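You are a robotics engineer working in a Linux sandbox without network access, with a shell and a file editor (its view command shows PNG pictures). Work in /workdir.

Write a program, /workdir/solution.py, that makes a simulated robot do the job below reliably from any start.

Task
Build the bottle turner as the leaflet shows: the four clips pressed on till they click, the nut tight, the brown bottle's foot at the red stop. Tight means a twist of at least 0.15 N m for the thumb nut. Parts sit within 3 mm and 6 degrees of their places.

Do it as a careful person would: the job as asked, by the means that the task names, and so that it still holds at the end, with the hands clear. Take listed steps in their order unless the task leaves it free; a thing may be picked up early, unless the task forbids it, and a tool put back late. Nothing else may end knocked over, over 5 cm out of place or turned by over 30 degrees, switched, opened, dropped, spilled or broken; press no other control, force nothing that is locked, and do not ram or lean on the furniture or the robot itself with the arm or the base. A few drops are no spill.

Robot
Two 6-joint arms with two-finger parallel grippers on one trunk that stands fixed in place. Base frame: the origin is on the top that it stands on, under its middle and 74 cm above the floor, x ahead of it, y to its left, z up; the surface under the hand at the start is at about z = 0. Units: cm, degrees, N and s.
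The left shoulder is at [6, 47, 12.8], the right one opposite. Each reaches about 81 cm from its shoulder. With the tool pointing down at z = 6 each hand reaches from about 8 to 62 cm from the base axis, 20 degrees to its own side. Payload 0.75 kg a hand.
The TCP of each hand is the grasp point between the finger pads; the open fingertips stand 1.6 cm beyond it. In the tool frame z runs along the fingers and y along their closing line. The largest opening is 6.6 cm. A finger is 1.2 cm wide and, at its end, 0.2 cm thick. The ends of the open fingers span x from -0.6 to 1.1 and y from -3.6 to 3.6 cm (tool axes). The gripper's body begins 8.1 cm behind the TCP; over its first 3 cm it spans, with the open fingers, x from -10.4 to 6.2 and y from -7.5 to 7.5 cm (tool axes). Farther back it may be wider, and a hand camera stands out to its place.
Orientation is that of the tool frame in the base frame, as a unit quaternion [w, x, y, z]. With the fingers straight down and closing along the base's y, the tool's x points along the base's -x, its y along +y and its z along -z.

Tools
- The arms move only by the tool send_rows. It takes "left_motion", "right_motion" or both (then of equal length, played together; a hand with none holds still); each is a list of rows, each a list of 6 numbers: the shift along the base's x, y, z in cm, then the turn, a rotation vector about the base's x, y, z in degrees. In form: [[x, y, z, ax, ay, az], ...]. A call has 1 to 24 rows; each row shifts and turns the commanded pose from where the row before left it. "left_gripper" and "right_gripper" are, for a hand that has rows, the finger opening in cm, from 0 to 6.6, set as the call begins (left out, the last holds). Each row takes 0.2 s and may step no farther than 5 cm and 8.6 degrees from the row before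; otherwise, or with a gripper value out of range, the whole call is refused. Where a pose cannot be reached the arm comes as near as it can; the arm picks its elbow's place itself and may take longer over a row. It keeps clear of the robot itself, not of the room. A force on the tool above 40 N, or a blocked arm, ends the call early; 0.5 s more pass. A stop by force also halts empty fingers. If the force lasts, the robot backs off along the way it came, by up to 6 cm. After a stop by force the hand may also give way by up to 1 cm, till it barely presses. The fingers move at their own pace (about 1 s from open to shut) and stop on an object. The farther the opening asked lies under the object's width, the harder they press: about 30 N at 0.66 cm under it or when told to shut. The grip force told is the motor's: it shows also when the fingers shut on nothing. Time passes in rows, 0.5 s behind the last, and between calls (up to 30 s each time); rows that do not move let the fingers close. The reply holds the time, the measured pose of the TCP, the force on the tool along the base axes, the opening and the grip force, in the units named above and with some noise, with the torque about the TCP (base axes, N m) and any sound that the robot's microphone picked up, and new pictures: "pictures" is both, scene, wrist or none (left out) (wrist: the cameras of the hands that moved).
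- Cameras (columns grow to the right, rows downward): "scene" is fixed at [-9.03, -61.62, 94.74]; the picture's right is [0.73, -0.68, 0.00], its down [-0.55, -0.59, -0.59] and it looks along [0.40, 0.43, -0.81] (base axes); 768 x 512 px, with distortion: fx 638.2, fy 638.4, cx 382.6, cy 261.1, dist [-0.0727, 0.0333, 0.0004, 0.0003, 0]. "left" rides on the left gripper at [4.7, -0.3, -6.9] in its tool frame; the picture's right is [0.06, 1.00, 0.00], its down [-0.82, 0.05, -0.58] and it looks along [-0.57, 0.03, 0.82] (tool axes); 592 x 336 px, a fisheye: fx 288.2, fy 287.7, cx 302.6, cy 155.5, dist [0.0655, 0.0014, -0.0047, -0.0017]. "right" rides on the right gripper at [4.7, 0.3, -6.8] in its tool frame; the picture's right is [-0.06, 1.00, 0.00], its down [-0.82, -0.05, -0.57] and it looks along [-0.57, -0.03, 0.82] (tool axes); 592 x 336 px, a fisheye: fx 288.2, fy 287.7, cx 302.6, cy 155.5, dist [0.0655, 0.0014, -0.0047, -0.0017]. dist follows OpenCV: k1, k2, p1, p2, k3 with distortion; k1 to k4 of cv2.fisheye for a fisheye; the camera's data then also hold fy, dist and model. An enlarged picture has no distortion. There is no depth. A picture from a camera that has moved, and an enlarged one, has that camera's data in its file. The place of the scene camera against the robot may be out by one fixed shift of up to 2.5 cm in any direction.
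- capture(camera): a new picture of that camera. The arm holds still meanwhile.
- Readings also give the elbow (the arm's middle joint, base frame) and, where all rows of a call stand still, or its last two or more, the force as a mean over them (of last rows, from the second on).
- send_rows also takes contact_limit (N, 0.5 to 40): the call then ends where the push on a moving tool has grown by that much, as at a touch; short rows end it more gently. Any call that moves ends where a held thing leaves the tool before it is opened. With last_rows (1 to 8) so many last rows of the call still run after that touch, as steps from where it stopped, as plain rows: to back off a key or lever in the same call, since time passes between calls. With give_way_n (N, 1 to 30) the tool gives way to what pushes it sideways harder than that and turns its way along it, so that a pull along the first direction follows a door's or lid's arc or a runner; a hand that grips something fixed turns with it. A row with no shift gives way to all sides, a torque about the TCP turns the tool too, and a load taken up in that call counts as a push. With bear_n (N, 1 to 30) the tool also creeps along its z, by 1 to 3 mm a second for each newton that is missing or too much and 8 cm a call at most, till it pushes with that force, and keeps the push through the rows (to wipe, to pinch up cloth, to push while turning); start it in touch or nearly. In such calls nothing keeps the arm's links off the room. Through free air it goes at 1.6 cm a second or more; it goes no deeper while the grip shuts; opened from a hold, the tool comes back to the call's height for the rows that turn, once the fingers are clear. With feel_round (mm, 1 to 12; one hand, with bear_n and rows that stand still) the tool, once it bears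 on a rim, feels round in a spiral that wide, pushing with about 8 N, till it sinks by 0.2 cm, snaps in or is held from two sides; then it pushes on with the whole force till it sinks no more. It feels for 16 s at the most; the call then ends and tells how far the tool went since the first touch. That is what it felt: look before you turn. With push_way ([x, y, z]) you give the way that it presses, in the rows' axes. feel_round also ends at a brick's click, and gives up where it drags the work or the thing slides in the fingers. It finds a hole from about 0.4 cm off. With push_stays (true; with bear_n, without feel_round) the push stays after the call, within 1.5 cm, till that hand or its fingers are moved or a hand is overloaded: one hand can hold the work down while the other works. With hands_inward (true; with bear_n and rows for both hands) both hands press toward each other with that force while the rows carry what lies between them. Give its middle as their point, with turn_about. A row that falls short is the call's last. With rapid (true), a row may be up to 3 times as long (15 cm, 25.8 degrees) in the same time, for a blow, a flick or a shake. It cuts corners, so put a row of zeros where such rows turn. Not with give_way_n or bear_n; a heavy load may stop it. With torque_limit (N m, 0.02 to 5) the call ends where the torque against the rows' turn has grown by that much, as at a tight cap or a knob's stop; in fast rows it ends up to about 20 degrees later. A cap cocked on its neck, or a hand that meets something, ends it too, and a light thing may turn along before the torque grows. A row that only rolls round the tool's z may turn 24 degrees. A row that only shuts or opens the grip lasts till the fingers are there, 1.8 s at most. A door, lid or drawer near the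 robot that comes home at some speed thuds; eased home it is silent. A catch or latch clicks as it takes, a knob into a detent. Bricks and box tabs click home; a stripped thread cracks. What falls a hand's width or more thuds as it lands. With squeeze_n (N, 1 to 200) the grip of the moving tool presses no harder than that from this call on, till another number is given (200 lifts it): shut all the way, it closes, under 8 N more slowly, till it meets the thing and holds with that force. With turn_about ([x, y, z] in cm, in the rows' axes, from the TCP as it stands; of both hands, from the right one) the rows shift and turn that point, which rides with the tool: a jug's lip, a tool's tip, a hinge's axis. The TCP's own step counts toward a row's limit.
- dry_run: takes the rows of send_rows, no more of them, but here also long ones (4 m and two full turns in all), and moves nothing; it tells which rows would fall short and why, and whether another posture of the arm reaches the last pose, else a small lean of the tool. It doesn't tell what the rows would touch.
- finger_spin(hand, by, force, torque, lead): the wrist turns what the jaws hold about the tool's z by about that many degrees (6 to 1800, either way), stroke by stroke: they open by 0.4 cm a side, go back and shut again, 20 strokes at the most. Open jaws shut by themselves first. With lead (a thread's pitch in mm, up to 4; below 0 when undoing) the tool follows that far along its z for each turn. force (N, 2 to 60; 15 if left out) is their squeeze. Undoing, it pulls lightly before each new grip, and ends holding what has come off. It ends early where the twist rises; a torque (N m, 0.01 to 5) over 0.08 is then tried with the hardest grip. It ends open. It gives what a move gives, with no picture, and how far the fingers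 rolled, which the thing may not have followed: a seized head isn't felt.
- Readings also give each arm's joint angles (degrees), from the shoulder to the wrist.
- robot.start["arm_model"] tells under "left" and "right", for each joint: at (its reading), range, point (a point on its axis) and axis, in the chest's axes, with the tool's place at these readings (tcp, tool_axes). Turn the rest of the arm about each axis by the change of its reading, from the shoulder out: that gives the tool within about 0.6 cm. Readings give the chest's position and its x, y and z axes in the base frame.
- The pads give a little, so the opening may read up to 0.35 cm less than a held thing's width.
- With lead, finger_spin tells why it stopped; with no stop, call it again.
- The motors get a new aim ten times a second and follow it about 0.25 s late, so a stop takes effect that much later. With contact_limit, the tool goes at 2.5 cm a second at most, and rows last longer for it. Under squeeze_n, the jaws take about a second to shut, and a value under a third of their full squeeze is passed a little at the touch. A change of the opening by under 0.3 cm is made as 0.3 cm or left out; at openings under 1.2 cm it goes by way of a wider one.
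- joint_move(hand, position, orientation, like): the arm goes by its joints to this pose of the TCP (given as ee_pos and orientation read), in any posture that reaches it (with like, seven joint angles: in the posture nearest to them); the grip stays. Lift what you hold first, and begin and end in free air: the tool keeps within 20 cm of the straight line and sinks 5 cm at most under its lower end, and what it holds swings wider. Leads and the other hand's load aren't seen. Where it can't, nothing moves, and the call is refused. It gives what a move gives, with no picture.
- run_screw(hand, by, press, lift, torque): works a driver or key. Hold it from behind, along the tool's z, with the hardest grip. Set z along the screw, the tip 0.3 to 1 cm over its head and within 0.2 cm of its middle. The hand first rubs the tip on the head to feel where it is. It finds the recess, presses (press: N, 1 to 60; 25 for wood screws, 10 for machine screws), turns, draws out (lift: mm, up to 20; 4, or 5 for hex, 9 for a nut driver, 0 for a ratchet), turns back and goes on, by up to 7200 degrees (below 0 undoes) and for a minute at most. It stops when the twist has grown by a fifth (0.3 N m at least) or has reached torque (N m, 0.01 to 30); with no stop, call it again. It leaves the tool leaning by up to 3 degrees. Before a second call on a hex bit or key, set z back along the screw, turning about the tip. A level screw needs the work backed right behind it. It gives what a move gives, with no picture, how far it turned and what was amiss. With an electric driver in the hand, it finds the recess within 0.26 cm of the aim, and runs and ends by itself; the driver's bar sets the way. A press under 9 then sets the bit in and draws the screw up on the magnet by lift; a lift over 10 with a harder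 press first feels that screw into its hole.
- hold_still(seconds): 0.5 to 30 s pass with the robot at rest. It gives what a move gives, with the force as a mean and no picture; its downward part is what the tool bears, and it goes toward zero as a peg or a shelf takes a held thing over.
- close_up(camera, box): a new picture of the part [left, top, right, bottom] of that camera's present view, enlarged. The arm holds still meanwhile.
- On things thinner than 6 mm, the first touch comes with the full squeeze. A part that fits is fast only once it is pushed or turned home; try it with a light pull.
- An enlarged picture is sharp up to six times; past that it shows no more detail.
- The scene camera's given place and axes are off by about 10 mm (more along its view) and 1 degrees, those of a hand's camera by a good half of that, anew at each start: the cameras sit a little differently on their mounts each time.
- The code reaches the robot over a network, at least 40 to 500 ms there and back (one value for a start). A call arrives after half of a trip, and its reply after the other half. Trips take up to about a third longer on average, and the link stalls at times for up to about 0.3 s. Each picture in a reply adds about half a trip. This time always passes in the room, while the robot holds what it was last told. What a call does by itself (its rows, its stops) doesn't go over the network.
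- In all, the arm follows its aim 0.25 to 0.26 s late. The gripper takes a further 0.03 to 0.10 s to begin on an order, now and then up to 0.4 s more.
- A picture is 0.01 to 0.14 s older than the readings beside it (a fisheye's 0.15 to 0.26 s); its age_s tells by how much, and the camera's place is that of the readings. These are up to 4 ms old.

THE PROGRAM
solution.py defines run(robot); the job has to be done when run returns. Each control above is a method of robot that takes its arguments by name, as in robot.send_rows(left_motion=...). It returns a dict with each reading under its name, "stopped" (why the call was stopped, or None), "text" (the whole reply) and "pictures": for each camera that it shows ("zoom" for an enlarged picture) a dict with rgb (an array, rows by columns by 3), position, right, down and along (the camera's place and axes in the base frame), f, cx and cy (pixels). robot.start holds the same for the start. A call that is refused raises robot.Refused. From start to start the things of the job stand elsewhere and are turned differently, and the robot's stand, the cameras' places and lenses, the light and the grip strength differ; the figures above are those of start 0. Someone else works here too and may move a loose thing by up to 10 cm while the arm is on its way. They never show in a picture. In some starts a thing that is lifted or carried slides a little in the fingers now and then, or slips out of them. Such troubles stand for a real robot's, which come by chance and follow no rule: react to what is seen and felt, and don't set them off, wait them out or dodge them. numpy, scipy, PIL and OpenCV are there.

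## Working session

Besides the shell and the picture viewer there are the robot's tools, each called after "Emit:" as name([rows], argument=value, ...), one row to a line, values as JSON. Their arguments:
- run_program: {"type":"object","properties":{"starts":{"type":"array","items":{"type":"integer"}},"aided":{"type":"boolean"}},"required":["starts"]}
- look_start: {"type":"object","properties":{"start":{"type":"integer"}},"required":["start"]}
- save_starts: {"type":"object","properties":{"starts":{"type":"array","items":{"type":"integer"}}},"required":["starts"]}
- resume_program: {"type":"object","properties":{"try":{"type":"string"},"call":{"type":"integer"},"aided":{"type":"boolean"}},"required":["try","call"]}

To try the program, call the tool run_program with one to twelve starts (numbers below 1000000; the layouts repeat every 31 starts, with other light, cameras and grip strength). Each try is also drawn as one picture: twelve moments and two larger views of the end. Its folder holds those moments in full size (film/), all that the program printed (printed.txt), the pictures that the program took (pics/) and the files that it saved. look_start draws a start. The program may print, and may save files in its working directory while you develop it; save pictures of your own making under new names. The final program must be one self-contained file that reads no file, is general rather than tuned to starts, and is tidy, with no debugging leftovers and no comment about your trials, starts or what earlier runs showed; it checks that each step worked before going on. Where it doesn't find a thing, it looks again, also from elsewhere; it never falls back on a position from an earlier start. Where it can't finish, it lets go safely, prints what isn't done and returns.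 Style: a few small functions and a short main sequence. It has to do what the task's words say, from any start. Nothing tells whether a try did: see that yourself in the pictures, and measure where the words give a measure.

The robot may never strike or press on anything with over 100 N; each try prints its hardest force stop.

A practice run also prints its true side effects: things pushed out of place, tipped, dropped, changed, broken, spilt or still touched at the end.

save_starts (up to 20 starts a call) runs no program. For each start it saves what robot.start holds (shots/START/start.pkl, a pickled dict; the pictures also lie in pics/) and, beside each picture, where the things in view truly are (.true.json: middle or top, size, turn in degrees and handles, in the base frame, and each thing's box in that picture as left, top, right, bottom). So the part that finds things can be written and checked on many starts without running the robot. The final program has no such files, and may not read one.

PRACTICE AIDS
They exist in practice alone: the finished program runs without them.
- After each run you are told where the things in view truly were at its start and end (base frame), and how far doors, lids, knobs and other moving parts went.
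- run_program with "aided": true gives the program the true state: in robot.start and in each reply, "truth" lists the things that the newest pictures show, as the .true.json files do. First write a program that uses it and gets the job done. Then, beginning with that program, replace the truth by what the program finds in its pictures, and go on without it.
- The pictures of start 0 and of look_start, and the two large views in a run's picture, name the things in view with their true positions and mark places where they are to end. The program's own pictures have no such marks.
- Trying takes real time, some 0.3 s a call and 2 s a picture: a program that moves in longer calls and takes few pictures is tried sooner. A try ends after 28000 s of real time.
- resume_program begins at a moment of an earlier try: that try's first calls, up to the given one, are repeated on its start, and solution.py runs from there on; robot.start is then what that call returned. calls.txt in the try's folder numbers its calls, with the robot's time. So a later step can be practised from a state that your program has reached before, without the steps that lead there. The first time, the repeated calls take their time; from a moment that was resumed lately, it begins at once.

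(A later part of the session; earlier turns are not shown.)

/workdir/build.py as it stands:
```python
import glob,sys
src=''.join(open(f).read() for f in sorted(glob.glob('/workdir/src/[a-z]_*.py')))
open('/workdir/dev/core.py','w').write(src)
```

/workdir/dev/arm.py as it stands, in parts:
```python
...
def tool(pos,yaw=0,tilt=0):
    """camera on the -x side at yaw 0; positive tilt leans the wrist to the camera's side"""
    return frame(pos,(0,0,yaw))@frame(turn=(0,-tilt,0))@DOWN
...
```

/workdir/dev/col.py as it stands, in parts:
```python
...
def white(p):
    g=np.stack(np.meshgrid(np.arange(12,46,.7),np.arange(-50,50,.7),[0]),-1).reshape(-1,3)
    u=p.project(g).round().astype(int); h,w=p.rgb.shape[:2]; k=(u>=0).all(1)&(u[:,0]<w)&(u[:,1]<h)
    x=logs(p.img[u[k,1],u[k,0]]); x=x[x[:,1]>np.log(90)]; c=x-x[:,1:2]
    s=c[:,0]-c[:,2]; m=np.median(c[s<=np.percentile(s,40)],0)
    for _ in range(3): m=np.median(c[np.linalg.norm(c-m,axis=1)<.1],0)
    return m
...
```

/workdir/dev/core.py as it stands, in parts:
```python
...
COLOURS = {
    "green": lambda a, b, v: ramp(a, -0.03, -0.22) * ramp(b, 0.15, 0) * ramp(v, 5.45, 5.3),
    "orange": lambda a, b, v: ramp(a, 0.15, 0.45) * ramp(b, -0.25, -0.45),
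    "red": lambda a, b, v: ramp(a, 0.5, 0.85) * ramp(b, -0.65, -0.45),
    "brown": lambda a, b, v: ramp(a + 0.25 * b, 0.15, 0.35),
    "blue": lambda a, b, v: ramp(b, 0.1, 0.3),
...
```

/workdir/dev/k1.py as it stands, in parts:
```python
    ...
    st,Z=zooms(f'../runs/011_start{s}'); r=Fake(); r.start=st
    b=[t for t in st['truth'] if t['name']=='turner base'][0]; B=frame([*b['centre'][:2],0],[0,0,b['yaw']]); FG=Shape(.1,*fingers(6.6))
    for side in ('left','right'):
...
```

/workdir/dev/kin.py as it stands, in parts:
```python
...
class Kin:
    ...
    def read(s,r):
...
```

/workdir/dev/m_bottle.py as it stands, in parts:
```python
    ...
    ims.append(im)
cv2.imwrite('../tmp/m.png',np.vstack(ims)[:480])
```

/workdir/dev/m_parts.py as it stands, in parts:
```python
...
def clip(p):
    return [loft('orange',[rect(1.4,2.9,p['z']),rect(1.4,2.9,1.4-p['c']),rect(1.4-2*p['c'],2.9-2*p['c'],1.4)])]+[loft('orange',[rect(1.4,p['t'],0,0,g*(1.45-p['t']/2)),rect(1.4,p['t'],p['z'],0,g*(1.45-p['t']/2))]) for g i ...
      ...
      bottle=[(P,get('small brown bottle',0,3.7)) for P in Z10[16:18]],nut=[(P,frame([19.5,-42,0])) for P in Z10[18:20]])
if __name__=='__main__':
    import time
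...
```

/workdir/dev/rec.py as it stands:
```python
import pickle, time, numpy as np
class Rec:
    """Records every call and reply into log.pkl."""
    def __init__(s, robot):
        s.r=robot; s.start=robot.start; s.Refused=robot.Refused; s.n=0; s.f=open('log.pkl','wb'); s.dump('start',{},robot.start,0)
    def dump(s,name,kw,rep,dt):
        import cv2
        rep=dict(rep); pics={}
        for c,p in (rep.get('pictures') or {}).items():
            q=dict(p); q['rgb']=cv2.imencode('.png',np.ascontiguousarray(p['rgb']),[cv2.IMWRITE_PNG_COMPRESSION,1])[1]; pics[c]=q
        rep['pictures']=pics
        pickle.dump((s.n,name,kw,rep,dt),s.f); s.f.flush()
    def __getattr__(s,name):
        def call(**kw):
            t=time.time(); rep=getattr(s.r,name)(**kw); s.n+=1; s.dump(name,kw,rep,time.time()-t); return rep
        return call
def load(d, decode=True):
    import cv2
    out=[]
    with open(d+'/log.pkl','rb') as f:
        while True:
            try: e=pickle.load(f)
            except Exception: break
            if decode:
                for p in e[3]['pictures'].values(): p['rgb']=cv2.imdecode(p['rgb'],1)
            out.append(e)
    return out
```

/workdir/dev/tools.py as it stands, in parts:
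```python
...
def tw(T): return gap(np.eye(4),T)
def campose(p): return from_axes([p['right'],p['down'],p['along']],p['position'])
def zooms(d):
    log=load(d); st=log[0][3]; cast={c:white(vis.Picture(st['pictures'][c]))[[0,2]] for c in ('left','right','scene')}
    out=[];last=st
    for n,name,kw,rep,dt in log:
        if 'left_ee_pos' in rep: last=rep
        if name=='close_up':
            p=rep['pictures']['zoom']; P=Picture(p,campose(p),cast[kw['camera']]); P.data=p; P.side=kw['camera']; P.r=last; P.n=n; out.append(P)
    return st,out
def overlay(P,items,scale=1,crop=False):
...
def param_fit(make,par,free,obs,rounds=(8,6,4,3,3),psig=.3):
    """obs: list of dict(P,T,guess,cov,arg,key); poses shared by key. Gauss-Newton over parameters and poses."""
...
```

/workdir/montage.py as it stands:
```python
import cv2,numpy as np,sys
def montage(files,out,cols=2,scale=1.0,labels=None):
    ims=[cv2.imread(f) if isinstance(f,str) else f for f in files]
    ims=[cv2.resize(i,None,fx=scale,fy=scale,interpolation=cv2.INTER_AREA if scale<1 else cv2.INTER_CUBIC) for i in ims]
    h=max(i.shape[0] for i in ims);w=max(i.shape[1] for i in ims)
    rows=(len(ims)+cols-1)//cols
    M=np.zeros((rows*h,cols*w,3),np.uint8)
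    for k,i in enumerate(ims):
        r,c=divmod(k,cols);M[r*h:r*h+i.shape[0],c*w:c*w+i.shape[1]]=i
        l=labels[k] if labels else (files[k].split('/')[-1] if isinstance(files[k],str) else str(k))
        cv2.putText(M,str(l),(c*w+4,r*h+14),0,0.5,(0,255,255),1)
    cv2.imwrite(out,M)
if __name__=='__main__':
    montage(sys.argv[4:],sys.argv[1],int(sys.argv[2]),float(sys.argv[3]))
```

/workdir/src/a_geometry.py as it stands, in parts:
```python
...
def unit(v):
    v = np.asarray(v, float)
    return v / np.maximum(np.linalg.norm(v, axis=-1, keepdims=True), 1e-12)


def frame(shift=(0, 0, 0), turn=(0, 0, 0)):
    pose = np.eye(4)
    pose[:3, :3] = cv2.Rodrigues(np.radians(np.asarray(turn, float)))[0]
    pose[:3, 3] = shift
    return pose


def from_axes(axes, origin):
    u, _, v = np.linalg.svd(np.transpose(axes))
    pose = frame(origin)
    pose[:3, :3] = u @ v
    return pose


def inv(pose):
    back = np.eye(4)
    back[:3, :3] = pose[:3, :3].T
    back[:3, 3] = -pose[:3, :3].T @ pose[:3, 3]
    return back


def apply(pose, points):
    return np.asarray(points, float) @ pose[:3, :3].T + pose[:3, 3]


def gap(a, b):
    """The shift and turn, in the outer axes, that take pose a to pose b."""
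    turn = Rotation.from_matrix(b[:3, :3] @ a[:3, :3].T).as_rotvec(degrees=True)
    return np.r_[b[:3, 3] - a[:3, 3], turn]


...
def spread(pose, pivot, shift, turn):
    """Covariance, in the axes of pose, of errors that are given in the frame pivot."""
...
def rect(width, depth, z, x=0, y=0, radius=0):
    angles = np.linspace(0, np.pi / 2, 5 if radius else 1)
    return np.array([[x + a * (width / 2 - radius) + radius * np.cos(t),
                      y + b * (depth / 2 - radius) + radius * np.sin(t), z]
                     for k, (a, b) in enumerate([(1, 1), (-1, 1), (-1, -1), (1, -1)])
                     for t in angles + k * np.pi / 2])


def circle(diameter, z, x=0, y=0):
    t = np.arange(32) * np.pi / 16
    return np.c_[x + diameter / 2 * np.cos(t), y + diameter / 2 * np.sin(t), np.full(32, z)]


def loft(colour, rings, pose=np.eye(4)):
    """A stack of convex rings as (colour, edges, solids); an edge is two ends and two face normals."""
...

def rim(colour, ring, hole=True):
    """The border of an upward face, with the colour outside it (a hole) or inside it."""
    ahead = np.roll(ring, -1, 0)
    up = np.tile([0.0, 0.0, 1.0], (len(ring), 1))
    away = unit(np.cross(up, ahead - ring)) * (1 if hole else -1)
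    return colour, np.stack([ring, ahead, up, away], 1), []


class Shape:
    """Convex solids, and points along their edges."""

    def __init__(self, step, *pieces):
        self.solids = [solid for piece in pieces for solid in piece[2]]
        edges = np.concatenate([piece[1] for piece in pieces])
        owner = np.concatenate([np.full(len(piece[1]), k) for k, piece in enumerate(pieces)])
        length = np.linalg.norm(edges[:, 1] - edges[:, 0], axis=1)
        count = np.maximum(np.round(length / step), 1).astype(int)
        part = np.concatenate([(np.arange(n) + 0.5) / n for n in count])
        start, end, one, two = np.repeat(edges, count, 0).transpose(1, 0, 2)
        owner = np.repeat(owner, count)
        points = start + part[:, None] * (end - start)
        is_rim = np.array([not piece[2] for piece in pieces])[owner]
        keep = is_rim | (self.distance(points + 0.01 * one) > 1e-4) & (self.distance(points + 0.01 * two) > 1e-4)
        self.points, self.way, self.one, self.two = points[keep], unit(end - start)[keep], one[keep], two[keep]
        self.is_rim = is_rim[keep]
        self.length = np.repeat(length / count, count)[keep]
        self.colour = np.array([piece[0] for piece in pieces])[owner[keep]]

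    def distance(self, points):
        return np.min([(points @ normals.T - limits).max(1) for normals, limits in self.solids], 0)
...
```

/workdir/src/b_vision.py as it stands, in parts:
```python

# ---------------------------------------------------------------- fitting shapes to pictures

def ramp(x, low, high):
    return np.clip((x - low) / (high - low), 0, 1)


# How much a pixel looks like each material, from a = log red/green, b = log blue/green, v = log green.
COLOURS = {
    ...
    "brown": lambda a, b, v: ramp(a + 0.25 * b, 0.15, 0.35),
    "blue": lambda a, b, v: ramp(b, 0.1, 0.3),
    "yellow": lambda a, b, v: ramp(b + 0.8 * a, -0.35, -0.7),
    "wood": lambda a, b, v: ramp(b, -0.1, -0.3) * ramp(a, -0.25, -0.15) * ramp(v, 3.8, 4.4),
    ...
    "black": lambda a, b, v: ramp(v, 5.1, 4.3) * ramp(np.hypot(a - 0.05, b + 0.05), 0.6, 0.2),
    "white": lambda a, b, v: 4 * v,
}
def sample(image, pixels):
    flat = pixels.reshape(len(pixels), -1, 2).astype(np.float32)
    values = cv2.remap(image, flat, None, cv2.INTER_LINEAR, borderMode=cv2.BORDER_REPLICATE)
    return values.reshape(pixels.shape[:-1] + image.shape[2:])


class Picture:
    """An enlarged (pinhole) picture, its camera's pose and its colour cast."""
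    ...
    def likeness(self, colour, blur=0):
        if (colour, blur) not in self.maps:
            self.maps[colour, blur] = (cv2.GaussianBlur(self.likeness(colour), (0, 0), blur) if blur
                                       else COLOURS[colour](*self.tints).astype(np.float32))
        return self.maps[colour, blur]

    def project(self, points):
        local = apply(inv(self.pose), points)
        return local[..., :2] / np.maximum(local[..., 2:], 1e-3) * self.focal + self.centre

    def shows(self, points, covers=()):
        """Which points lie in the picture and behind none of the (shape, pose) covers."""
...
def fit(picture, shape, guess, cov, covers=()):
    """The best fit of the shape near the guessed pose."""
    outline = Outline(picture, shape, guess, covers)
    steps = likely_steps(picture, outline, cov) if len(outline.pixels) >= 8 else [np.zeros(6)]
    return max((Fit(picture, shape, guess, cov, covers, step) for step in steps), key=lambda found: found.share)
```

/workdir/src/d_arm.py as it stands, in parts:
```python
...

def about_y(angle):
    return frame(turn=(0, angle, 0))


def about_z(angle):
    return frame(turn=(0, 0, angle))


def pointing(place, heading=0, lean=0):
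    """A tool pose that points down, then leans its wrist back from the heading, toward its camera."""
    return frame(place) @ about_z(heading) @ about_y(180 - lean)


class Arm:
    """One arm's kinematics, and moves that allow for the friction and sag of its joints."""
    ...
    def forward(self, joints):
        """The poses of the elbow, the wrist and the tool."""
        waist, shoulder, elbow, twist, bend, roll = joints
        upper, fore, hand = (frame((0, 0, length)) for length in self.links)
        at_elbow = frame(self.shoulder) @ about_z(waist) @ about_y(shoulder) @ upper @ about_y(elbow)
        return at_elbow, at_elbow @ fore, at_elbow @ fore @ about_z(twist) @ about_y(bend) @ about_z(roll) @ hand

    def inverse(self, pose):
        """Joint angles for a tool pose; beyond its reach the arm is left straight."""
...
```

View /workdir/tmp/m.png

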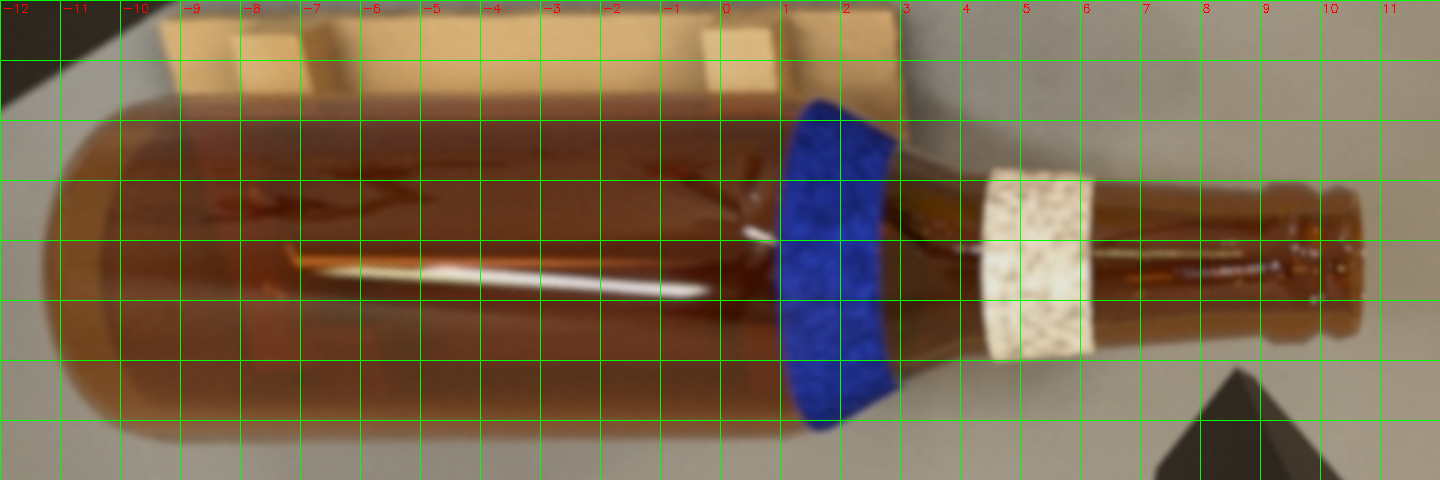

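```bash
cd /workdir; python3 - <<'E'
s=open('src/a_geometry.py').read()
s=s.replace('''class Shape:
    """Convex''','''def band(colour, diameter, x, way):
    """The border of a painted band round the x axis; way points off the paint."""
    ring = apply(ALONG_X, circle(diameter, x))
    return colour, np.stack([ring, np.roll(ring, -1, 0), unit(ring * [0, 1, 1]), np.tile([way, 0, 0], (32, 1))], 1), []


class Shape:
    """Convex''')
s=s.replace('''        self.colour = np.array([piece[0] for piece in pieces])[owner[keep]]
''','''        self.colour = np.array([piece[0] for piece in pieces])[owner[keep]]
        self.low, self.high = points.min(0), points.max(0)
''')
s=s.replace('''def from_axes(''','''def about_y(angle):
    return frame(turn=(0, angle, 0))


def about_z(angle):
    return frame(turn=(0, 0, angle))


ALONG_X = about_y(90)


def from_axes(''')
s=s.replace('''def circle(diameter, z, x=0, y=0):''','''def box(colour, low, high):
    (x, y, _), (width, depth, _) = np.add(low, high) / 2, np.subtract(high, low)
    return loft(colour, [rect(width, depth, z, x, y) for z in (low[2], high[2])])


def circle(diameter, z, x=0, y=0):''')
s=s.replace('''def rim(colour''','''def turned(colour, profile, pose=np.eye(4)):
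    return loft(colour, [circle(diameter, z) for diameter, z in profile], pose)


def rim(colour''')
open('src/a_geometry.py','w').write(s)
s=open('src/d_arm.py').read()
a=s.index('def about_y'); b=s.index('def pointing'); s=s[:a]+s[b:]
open('src/d_arm.py','w').write(s)
s=open('src/b_vision.py').read()
s=s.replace('''    "blue": lambda''','''    "glass": lambda a, b, v: 0.8 * ramp(a, 0.05, 0.45) + 0.7 * ramp(v, 5.2, 4.3),
    "blue": lambda''')
s+='''

def places(picture, colour, size, height, covers, count):
    """Likely (x, y, heading) of a patch of this colour and size on a level plane, the best first."""
    cell = 0.25 if max(size) < 6 else 0.5
    xs, ys = np.arange(*TABLE[0], cell), np.arange(*TABLE[1], cell)
    plane = np.stack(np.meshgrid(xs, ys, [height], indexing="ij"), -1)[:, :, 0]
    pixels = picture.project(plane)
    image = picture.likeness(colour)
    if colour == "white":
        image = ramp(image - picture.likeness(colour, 5), 0.1, 0.5)
    seen = cv2.resize(picture.shows(plane[::4, ::4].reshape(-1, 3), covers).reshape(-1, len(ys[::4])).astype(np.float32),
                      plane.shape[1::-1])
    plan = sample(image, pixels).clip(0, 1) * seen
    reach = int(np.hypot(*size) / 2 / cell) + 5
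    offsets = np.stack(np.meshgrid(*[np.arange(-reach, reach + 1) * cell] * 2, [0], indexing="ij"), -1)[:, :, 0]
    headings = range(0, 180, 10) if max(size) > 6 else [0]
    scores = []
    for heading in headings:
        out = (abs(apply(about_z(-heading), offsets)[..., :2]) - np.array(size) / 2).max(-1)
        inside = (out <= 0) & ((out > -0.6) | (colour != "white"))
        around = (out > 0.5) & (out < 1.5) | (out < -1) & (colour == "white")
        scores.append(cv2.filter2D(plan, -1, inside / inside.sum() - 0.7 * around / around.sum()))
    score, found = np.max(scores, 0), []
    while len(found) < count and score.max() > 0.2:
        i, j = np.unravel_index(score.argmax(), score.shape)
        found.append((xs[i], ys[j], headings[np.argmax([s[i, j] for s in scores])]))
        score[np.linalg.norm(plane[..., :2] - found[-1][:2], axis=2) < max(2.2, max(size) / 5)] = 0
    return found
'''
s=s.replace('''# How much a pixel''','''TABLE = (4, 64), (-62, 62)  # the stretch of x and y that is searched

# How much a pixel''')
open('src/b_vision.py','w').write(s)
E
cat > src/c_parts.py <<'E'


# ---------------------------------------------------------------- the hand and the parts


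def fingers(width):
    pieces = []
    for way in (1, -1):
        sections = [(-8, -2.7, 2.6, 0.9, 3.0), (-5.5, -2.8, 3.0, 0.7, 2.9), (-3, -1.86, 1.69, 0.45, 2.16),
                    (1.55, -0.21, 0.78, 0, 0.165)]
        rings = [rect(x1 - x0, y1 - y0, z, (x0 + x1) / 2, way * (width + y0 + y1) / 2) for z, x0, x1, y0, y1 in sections]
        pieces += [loft("", rings[:3]), loft("black", rings[2:])]
    return pieces


class Kind:
    """A kind of thing: its shape, its main colour, and the heights at which it may be found."""

    def __init__(self, name, count, colour, rests, *pieces, step=0.15, symmetry=180):
        self.name, self.count, self.colour, self.rests, self.symmetry = name, count, colour, rests, symmetry
        self.shape = Shape(step, *pieces)


def at(z, turn=(0, 0, 0)):
    return frame((0, 0, z), turn)


BLOCK_HOLES = [(3.4, 0.6), (3.4, -4.6), (-13.4, 0.6), (-13.4, -4.6)]
BASE = Kind("base", 1, "wood", [at(0)],
            loft("", [rect(32, 16, z, radius=0.8) for z in (0, 2.4)]),
            loft("", [rect(4.2, 3.8, z, 7.8, 5.5, 0.3) for z in (2.4, 4.6)]),
            rim("lit wood", rect(32, 16, 2.4, radius=0.8), hole=False),
            rim("lit wood", rect(4.2, 3.8, 4.6, 7.8, 5.5, 0.3), hole=False),
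            *(rim("lit wood", ring) for ring in [rect(1.46, 2.26, 2.4, x, y) for x, y in BLOCK_HOLES] + [
                circle(1.48, 2.4, -11, -2), rect(9.12, 5.72, 2.4, 10, -2), rect(2.26, 1.86, 4.6, 7.8, 5.5)]),
            step=0.25, symmetry=360)
PEG = Kind("stop peg", 1, "red", [at(0.5)],
           turned("", [(1.4, 0), (1.4, 5.8)]), turned("red", [(1.8, 5.8), (1.8, 8.25), (1.5, 8.4)]), symmetry=0)
BLOCK = Kind("bearing block", 4, "green", [at(0)],
             loft("green", [rect(1.3, 2.1, 0), rect(1.4, 2.2, 0.05), rect(1.4, 2.2, 3.8)]),
             *(loft("green", [rect(1.4, 0.665, z, 0, way * 0.7675) for z in (3.8, 4.79)] + [rect(1.4, 0.41, 5, 0, way * 0.8)])
               for way in (1, -1)))
ROLLER = Kind("roller", 2, "black", [at(2.3)],
              turned("black", [(2.65, -7.6), (2.8, -7.52), (2.8, 7.52), (2.65, 7.6)], ALONG_X),
              turned("", [(0.8, -9.1), (0.8, 9.1)], ALONG_X), step=0.3)
CLIP = Kind("clip", 4, "orange", [at(0)],
            loft("orange", [rect(1.4, 2.9, 1.1), rect(1.4, 2.9, 1.35), rect(1.3, 2.8, 1.4)]),
            box("orange", (-0.7, 1.12, 0), (0.7, 1.45, 1.1)), box("orange", (-0.7, -1.45, 0), (0.7, -1.12, 1.1)))
POST = Kind("hopper post", 1, "brown", [at(0.5)],
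            box("brown", (-1.1, -0.9, 0), (1.1, 0.9, 11.4)),
            loft("", [rect(1.2, 1.2, 11.4), rect(1.2, 1.2, 12.35), rect(0.9, 0.9, 12.5)]),
            turned("", [(0.6, 12.5), (0.6, 13.4)]))
PAN = Kind("catch pan", 1, "white", [at(0)],
           loft("", [rect(9, 5.6, z, radius=0.43) for z in (0, 3)]),
           rim("white", rect(9, 5.6, 3, radius=0.43), hole=False), rim("white", rect(8.44, 5.04, 3, radius=0.2)))
BOTTLE = Kind("bottle", 1, "glass", [at(3.7)],
              turned("glass", [(4.8, -10), (5.8, -9.4), (5.8, 0.9), (5.5, 1.4), (3.1, 3.7), (2.5, 8.6), (2.6, 10)], ALONG_X),
              band("blue", 5.8, 1.1, -1), band("blue", 4.3, 2.6, 1), step=0.3, symmetry=360)
ARM = Kind("hopper arm", 1, "blue", [at(0)],
           loft("blue", [rect(3, 10.7, z, radius=0.6) for z in (0, 1.2)]),
           rim("lit blue", rect(1.3, 1.3, 1.2, 0, 3.85)), rim("lit blue", circle(1.95, 1.2, 0, -3.65)), symmetry=360)
NUT = Kind("thumb nut", 1, "yellow", [at(0)],
           turned("yellow", [(2.5, 0), (2.5, 1.3)]), turned("yellow", [(1.3, 1.3), (1.1, 1.65), (0.4, 1.85)]), symmetry=0)
HOPPER = Kind("hopper", 1, "yellow", [at(0.5)],
              turned("", [(1.8, 0), (1.8, 2.6)]), turned("yellow", [(2.8, 2.6), (5, 4.8), (5, 6.4)]), symmetry=0)
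E
sed -i 's/^    "yellow": lambda/    "lit blue": lambda a, b, v: 2 * v + ramp(b, 0.1, 0.3),\n&/' src/b_vision.py
sed -i 's/^def pointing(/FRICTION = np.array([0.17, 1.2, 0.5, 0.15, 0.28, 0.15])  # degrees by which each joint trails its command\n\n\n&/' src/d_arm.py
cat > src/e_find.py <<'E'


# ---------------------------------------------------------------- finding things


def colour_cast(data):
    """The camera's tint on the grey table: the commonest tint that is near grey."""
    red, green, blue = cv2.split(np.log(cv2.GaussianBlur(np.asarray(data["rgb"], np.float32), (0, 0), 2) + 6))
    tints = np.dstack([red - green, blue - green])[:len(green) // 2][green[:len(green) // 2] > 4.3]
    cast = np.median(tints[tints[:, 0] - tints[:, 1] < np.percentile(tints[:, 0] - tints[:, 1], 60)], 0)
    for _ in range(3):
        cast = np.median(tints[np.linalg.norm(tints - cast, axis=1) < 0.08], 0)
    return cast


def candidates(picture, kind, covers, blur):
    """Fits of the kind at the likely places of a picture; blur is the doubt in the camera's pose."""
    for rest in kind.rests:
        points = apply(rest, kind.shape.points[kind.shape.colour != ""])
        low, high = np.percentile(points, [1, 99], axis=0)
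        size, middle = (high - low)[:2], (high + low) / 2
        for x, y, heading in places(picture, kind.colour, size, middle[2], covers, kind.count + 2):
            step, doubt = (180, 4) if max(size) > 6 else (45, 14)
            guesses = [frame((x, y, 0)) @ about_z(heading + turn) @ frame(-middle * [1, 1, 0]) @ rest
                       for turn in range(0, max(kind.symmetry, 1), step)]
            yield max((fit(picture, kind.shape, guess, spread(guess, frame(guess[:3, 3]), (0.5, 0.5, 0.1), (0.1, 0.1, doubt))
                           + spread(guess, picture.pose, 0.2 * blur, blur), covers) for guess in guesses),
                      key=lambda found: found.share)
E
python3 build.py; cd dev; cat > d1.py <<'E'
from tools import *
import time,pickle
class Fake: pass
FG=Shape(.1,*fingers(6.6))
def prep(s):
    st,Z=zooms(f'../runs/012_start{s}'); Fake.start=st; b=[t for t in st['truth'] if t['name']=='turner base'][0]; B=frame([*b['centre'][:2],0],[0,0,b['yaw']])
    for side in ('left','right'):
        A=Arm(Fake,side); M=inv(A.reading)@campose(st['pictures'][side]); Zs=[P for P in Z if P.side==side]; cast=colour_cast(Zs[0].data)
        F=fit(Picture(Zs[0].data,M,cast),FG,np.eye(4),spread(np.eye(4),M,[.35,.35,.7],.6)); M2=inv(F.pose)@M
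        for P in Zs: P.tool=P.pose@inv(M); P.__init__(P.data,P.tool@M2,cast)
        P=Zs[1]; t=time.time(); Fs=list(candidates(P,BASE,[(FG,P.tool)],2.5)); F2=max(Fs,key=lambda f:f.share)
        print(s,side,'cast',cast,white(vis.Picture(st['pictures'][side]))[[0,2]],'fing %.2f'%F.share,'base',np.array([f.share for f in Fs]),gap(B,F2.pose),'%.1fs'%(time.time()-t))
        true=B@inv(F2.pose)@P.tool; q=A.inverse(P.tool); J=np.stack([gap(P.tool,A.forward(q+d)[2])*1e3 for d in np.eye(6)*1e-3],1); W=np.array([10,10,10,4,4,2.])
        off=np.linalg.solve((J*W[:,None]**2).T@J+np.diag(1/np.array([1,.6,.5,2.5,1,1.7])**2),J.T@(W**2*gap(P.tool,true)))
        for P in Zs: P.tool=A.forward(A.inverse(P.tool)+off)[2]; P.pose=P.tool@M2; P.maps={}
    return st,Z
if __name__=='__main__':
    D={s:prep(s) for s in (1,2,4,8,9,13,17,22,25,28)}
    ims=[]
    for s in (1,9,13,22,28):
        P=D[s][1][1]; g=np.stack(np.meshgrid(np.arange(40,-30,-1/6),np.arange(95,35,-1/6),[0]),-1)[:,:,0][...,[1,0,2]]
        im=sample(P.data['rgb'][:,:,::-1].copy(),P.project(g))
        for x in range(40,95,10): cv2.line(im,(0,(95-x)*6),(420,(95-x)*6),(0,255,0)); cv2.putText(im,str(x),(0,(95-x)*6),0,.4,(0,0,255))
        for y in range(-20,40,10): cv2.line(im,((40-y)*6,0),((40-y)*6,360),(0,255,0)); cv2.putText(im,str(y),((40-y)*6,355),0,.4,(0,0,255))
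        ims.append(im)
    montage(ims,'../tmp/m.png',3,1); pickle.dump({s:(st['truth'],[(P.data,P.pose,P.tool,colour_cast(Z[0 if P.side=='left' else 3].data)) for P in Z]) for s,(st,Z) in D.items()},open('../tmp/survey.pkl','wb'))
E
python3 d1.py
```

```text
1 left cast [-0.13  0.04] [-0.13  0.04] fing 0.94 base [1.  1.  0.4] [-0.   -1.98  0.18 -1.48 -1.12 -1.63] 1.7s
1 right cast [ 0.01 -0.01] [ 0.   -0.02] fing 0.96 base [1.   1.   0.28] [ 1.37 -1.89 -0.32 -3.56 -1.37 -0.04] 1.6s
2 left cast [ 0.03 -0.03] [ 0.03 -0.03] fing 0.92 base [1.   0.99 0.44] [ 2.06  0.33  0.54  0.29 -2.93  5.54] 1.7s
2 right cast [ 0.03 -0.03] [ 0.03 -0.03] fing 0.99 base [1.   0.29 0.38] [ 0.67  1.44  0.77  1.99 -1.22 -1.81] 1.6s
4 left cast [ 0.07 -0.05] [ 0.07 -0.05] fing 0.96 base [1.   0.39 0.91] [ 1.76 -1.2   0.68  0.09 -3.31 -0.99] 1.6s
4 right cast [ 0.08 -0.05] [ 0.08 -0.05] fing 0.94 base [1.   0.99 0.44] [-0.47 -0.07 -0.15  0.15  0.31 -0.67] 1.6s
8 left cast [ 0.03 -0.09] [ 0.03 -0.09] fing 0.94 base [1.   1.   0.48] [ 1.14  0.02  0.39  0.52 -1.68  1.38] 1.6s
8 right cast [ 0.05 -0.09] [ 0.05 -0.09] fing 1.00 base [0.97 0.58 0.64] [-0.63 -0.97 -0.44 -0.65  1.52 -1.27] 1.1s
9 left cast [ 0.06 -0.09] [ 0.06 -0.08] fing 0.93 base [1.   1.   0.33] [-0.94 -0.77  0.19 -2.5   0.82  0.16] 1.2s
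9 right cast [ 0.08 -0.08] [ 0.08 -0.08] fing 0.99 base [1.   0.65 1.  ] [-0.11  1.09  0.49  1.75  0.48 -1.2 ] 1.1s
13 left cast [ 0.06 -0.1 ] [ 0.04 -0.08] fing 0.95 base [1.   0.47 0.54] [-1.05 -0.12 -0.03 -0.46  1.77 -2.29] 1.2s
13 right cast [ 0.07 -0.15] [ 0.08 -0.15] fing 0.99 base [1.   0.28 0.43] [ 0.13  0.68 -0.17  0.11 -0.42  0.11] 1.3s
17 left cast [ 0.05 -0.05] [ 0.04 -0.05] fing 0.94 base [1. 1. 1.] [-0.18  0.56 -0.26  0.9   0.12  0.13] 1.6s
17 right cast [ 0.04 -0.04] [ 0.04 -0.04] fing 0.92 base [1.   0.45 0.46] [ 3.09 -1.08  0.23 -2.67 -4.29 -2.74] 1.3s
22 left cast [ 0.05 -0.06] [ 0.04 -0.05] fing 0.93 base [1.   0.6  0.42] [ 0.77 -0.24  0.3   0.99 -0.72 -5.28] 1.5s
22 right cast [-0.01 -0.03] [ 0.   -0.05] fing 0.97 base [0.99 0.34 0.46] [ 1.37  0.87  0.88  1.09 -1.08 -3.2 ] 1.4s
25 left cast [0.03 0.  ] [ 0.04 -0.01] fing 0.92 base [1.   1.   0.48] [ 0.78 -1.54  0.47 -0.24 -2.41 -2.9 ] 1.5s
25 right cast [ 0.03 -0.01] [ 0.03 -0.02] fing 1.00 base [1.   0.28 1.  ] [ 1.06 -0.99  0.01 -0.18 -0.39 -3.48] 1.3s
28 left cast [ 0.04 -0.06] [ 0.04 -0.06] fing 0.94 base [1.   0.78 0.25] [-0.73  0.26 -0.22 -0.94  1.77  1.09] 1.4s
28 right cast [ 0.05 -0.09] [ 0.06 -0.1 ] fing 0.98 base [0.94 0.87 0.87] [-0.38 -1.2  -0.81 -0.7   0.69  1.16] 1.4s
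```

View /workdir/tmp/m.png

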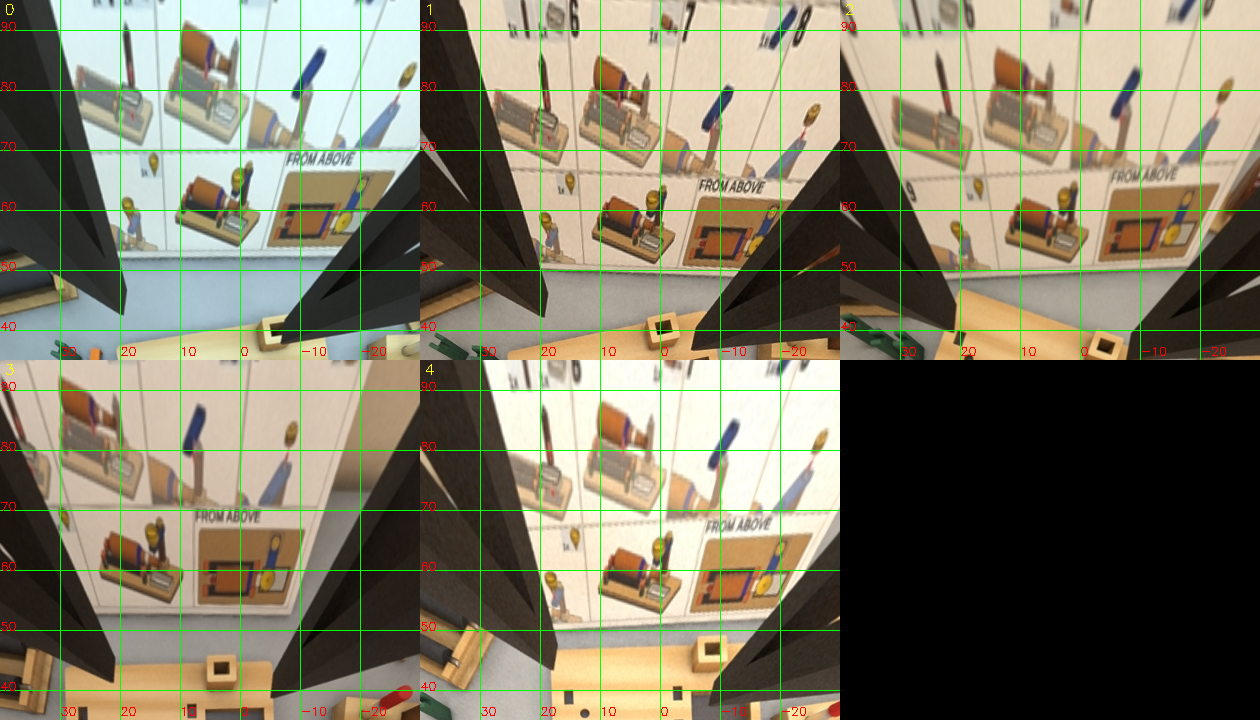

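```bash
cd /workdir/dev; cat > d2.py <<'E'
from tools import *
import time,pickle
D=pickle.load(open('../tmp/survey.pkl','rb')); FG=Shape(.1,*fingers(6.6))
COLOURS['paper']=lambda a,b,v: 4*v+2*b
def pics(s):
    out=[]
    for data,pose,tool,cast in D[s][1]: P=Picture(data,pose,cast); P.data=data; P.tool=tool; P.cov=[(FG,tool)]; out.append(P)
    return out
def make(p,_=None): return Shape(.503,loft('paper',[rect(.2,p['w'],0),rect(.2,p['w'],p['h'])],about_y(p['lean']*10)))
if __name__=='__main__':
  par=dict(w=40,h=29,lean=2.)
  for rnd in range(3):
    obs=[]
    for s in D:
        b=[t for t in D[s][0] if t['name']=='turner base'][0]; G=frame([51.5,b['centre'][1],0]); Ps=pics(s)
        F=max((fit(Ps[k],make(par),G,spread(G,G,[2.5,4,.1],[.2,1,5]),Ps[k].cov) for k in (1,4)),key=lambda f:f.share)
        for k in (1,2,4,5): obs.append(dict(P=Ps[k],T=F.pose,guess=G,cov=spread(G,G,[2.5,4,.1],[.2,.2,5]),key=s,covers=Ps[k].cov))
        if rnd==2: print(s,b['centre'],b['yaw'],'%.2f'%F.share,tw(F.pose))
    param_fit(make,par,list(par),obs,(25,15,10,6,4,4),psig=2)
  montage([overlay(o['P'],[(make(par),o['T'],o['covers'])]) for o in obs[:40:5]],'../tmp/m.png',4,.6)
  # wall
  for s in D:
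    P=pics(s)[2]; g=np.stack(np.meshgrid(np.arange(58,80,.1),[33,38],[0],indexing='ij'),-1)[:,:,0]; b=sample(P.tints[1],P.project(g)); print(s,[round(58+.1*np.argmax(b[:,j]<-.15),1) for j in (0,1)],end='; ')
E
python3 d2.py
```

```text
median res 0.78 {'w': '42.252+-0.014', 'h': '30.265+-0.016', 'lean': '2.972+-0.010'}
median res 0.79 {'w': '42.263+-0.013', 'h': '30.296+-0.016', 'lean': '2.968+-0.010'}
1 [30.8, 3.0, 2.3] -81.0 1.00 [52.17  2.1   0.03 -0.2  -0.05  0.54]
2 [31.3, 4.1, 2.3] -107.0 1.00 [52.39 -0.14  0.15  0.12 -1.51  0.4 ]
4 [33.3, 2.6, 2.3] -80.0 1.00 [52.03  0.32  0.18 -0.06 -2.   -1.43]
8 [32.2, 4.6, 2.3] -73.0 1.00 [52.55  2.6  -0.03 -0.09  0.69  2.04]
9 [30.8, 7.3, 2.3] -78.0 1.00 [49.75  2.46 -0.07  0.06  1.28 -2.37]
13 [32.4, 6.8, 2.3] -109.0 1.00 [49.62  3.24  0.01 -0.11  0.59  2.99]
17 [33.5, 7.7, 2.3] -90.0 1.00 [50.53  1.15  0.    0.03  0.35  4.47]
22 [34.6, 11.5, 2.3] -88.0 1.00 [52.81 12.81  0.05  0.07 -0.04 -0.14]
25 [36.2, 6.9, 2.3] -65.0 1.00 [52.9   3.03  0.06 -0.09 -0.49  0.47]
28 [37.4, 1.4, 2.3] -88.0 1.00 [51.07  1.36  0.04  0.    0.33  3.29]
median res 0.80 {'w': '42.269+-0.013', 'h': '30.325+-0.016', 'lean': '2.963+-0.010'}
1 [np.float64(74.8), np.float64(74.2)]; 2 [np.float64(73.8), np.float64(73.7)]; 4 [np.float64(58.3), np.float64(74.1)]; 8 [np.float64(75.0), np.float64(74.0)]; 9 [np.float64(58.0), np.float64(73.2)]; 13 [np.float64(73.9), np.float64(73.8)]; 17 [np.float64(74.4), np.float64(73.7)]; 22 [np.float64(72.5), np.float64(73.3)]; 25 [np.float64(74.6), np.float64(74.7)]; 28 [np.float64(74.2), np.float64(73.2)]; 
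```

View /workdir/tmp/m.png

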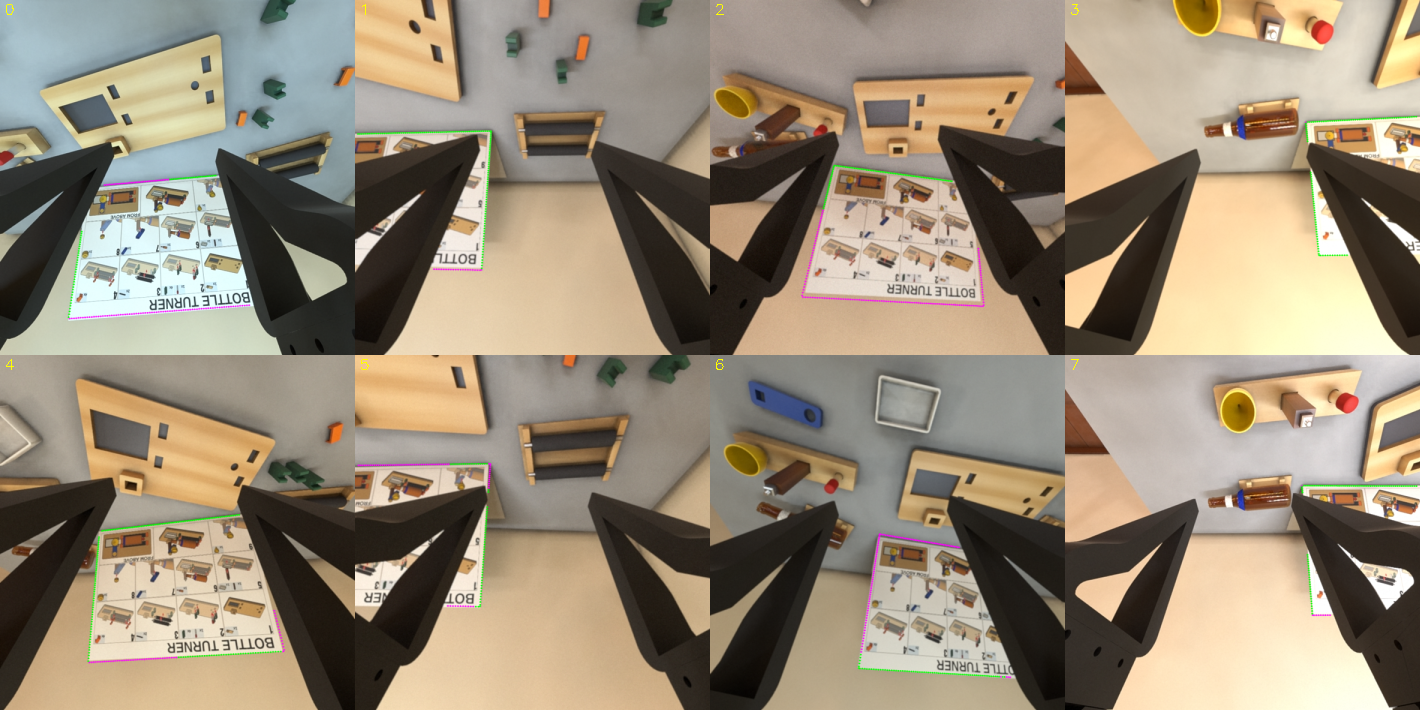

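```bash
cd /workdir
sed -i 's/^    "white": lambda a, b, v: 4 \* v,/&\n    "paper": lambda a, b, v: 4 * v + 2 * b,/' src/b_vision.py
cat >> src/c_parts.py <<'E'
LEAFLET = Kind("leaflet", 1, "paper", [], loft("paper", [rect(0.2, 42.2, z) for z in (0, 30.3)], about_y(30)), step=0.5)
E
python3 build.py; cd dev; cat > d3.py <<'E'
from d2 import *
NAMES={PEG:'stop peg',BLOCK:'bearing block',ROLLER:'roller',CLIP:'bearing clip',POST:'hopper post',PAN:'catch pan',BOTTLE:'small brown bottle',ARM:'hopper arm',NUT:'-',HOPPER:'sand hopper'}
kinds=[k for k in NAMES if not sys.argv[1:] or k.name.split()[-1] in sys.argv[1:]]
R={k:[] for k in kinds}; TT={k:0 for k in kinds}; ims=[];lab=[]
for s in D:
    Ps=pics(s); G=frame([51.5,3,0]); Lf=max((fit(Ps[k],LEAFLET.shape,G,spread(G,G,[2.5,5,.1],[.2,1,5]),Ps[k].cov) for k in (1,4)),key=lambda f:f.share).pose
    for kind in kinds:
        tr=[np.array(t['centre'][:2]) for t in D[s][0] if t['name']==NAMES[kind]]; best={}; false=[]
        for j in ((0,2) if kind in (BLOCK,CLIP,ROLLER) else (3,5)):
            P=Ps[j]; t=time.time(); cov=P.cov+[(LEAFLET.shape,Lf)]; Fs=list(candidates(P,kind,cov,.5)); TT[kind]+=time.time()-t
            for F in Fs:
                d=[np.linalg.norm(F.pose[:2,3]-x) for x in tr]
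                if d and min(d)<1.3:
                    k=int(np.argmin(d))
                    if F.share>best.get(k,(0,))[0]: best[k]=(F.share,P,F,cov)
                elif F.share>.55: false.append((F.share,P,F,cov))
        R[kind].append(' '.join('%d'%(best.get(k,(0,))[0]*100) for k in range(len(tr)))+' ('+' '.join('%d'%(f[0]*100) for f in sorted(false,key=lambda f:-f[0]))+')')
        for f in [b for b in best.values() if b[0]<.65]+([] if kind in(NUT,CLIP) else false):
            ims.append(overlay(f[1],[(kind.shape,f[2].pose,f[3])],3,200)); lab.append('%s %d %s %.2f'%(kind.name[-6:],s,'F' if f in false else 'T',f[0]))
for k in kinds: print(k.name,'%.1fs'%(TT[k]/len(D)),' | '.join(R[k]))
if ims: montage(ims[:35],'../tmp/m.png',7,1,lab)
E
python3 d3.py
```

```text
stop peg 0.1s 100 () | 100 () | 100 () | 100 () | 100 () | 100 () | 100 () | 100 (97) | 100 () | 100 ()
bearing block 1.2s 100 100 86 85 () | 99 94 100 99 () | 100 98 98 96 () | 98 89 96 91 () | 100 100 93 99 () | 96 98 92 93 () | 99 93 97 82 () | 97 90 93 98 () | 100 98 99 96 () | 100 100 98 100 ()
roller 0.4s 72 62 (60) | 96 94 (75 67) | 89 89 (77 64) | 83 91 (75 71) | 95 77 (78 69) | 83 96 (75 61 55) | 87 86 (67 65) | 94 91 (71 71) | 96 96 (80 78 66) | 99 95 (79)
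clip 0.7s 88 92 87 (84) | 99 91 88 () | 88 87 92 (77) | 92 84 85 (74 73) | 98 93 91 (91) | 83 82 96 (84) | 98 83 96 (95) | 75 92 86 (99) | 91 97 95 (91 56) | 81 93 91 (90)
hopper post 1.1s 0 () | 70 () | 0 () | 76 () | 60 () | 0 () | 0 () | 0 () | 67 () | 82 ()
catch pan 0.5s 0 () | 0 () | 0 () | 0 () | 0 () | 90 (56) | 82 (57) | 0 () | 88 () | 0 ()
bottle 0.7s 86 () | 87 () | 87 () | 88 () | 90 () | 0 (87) | 89 () | 86 (84) | 88 () | 89 ()
hopper arm 0.7s 100 () | 100 () | 99 () | 97 () | 99 () | 100 () | 100 () | 96 () | 99 () | 100 ()
thumb nut 0.2s  (94) |  (91) |  () |  (93 82) |  () |  (94 87 56) |  (81) |  () |  (71) |  (80 56)
hopper 0.2s 100 () | 99 () | 100 () | 100 () | 100 () | 100 (98) | 100 () | 94 (100 100 100) | 97 () | 98 ()
```

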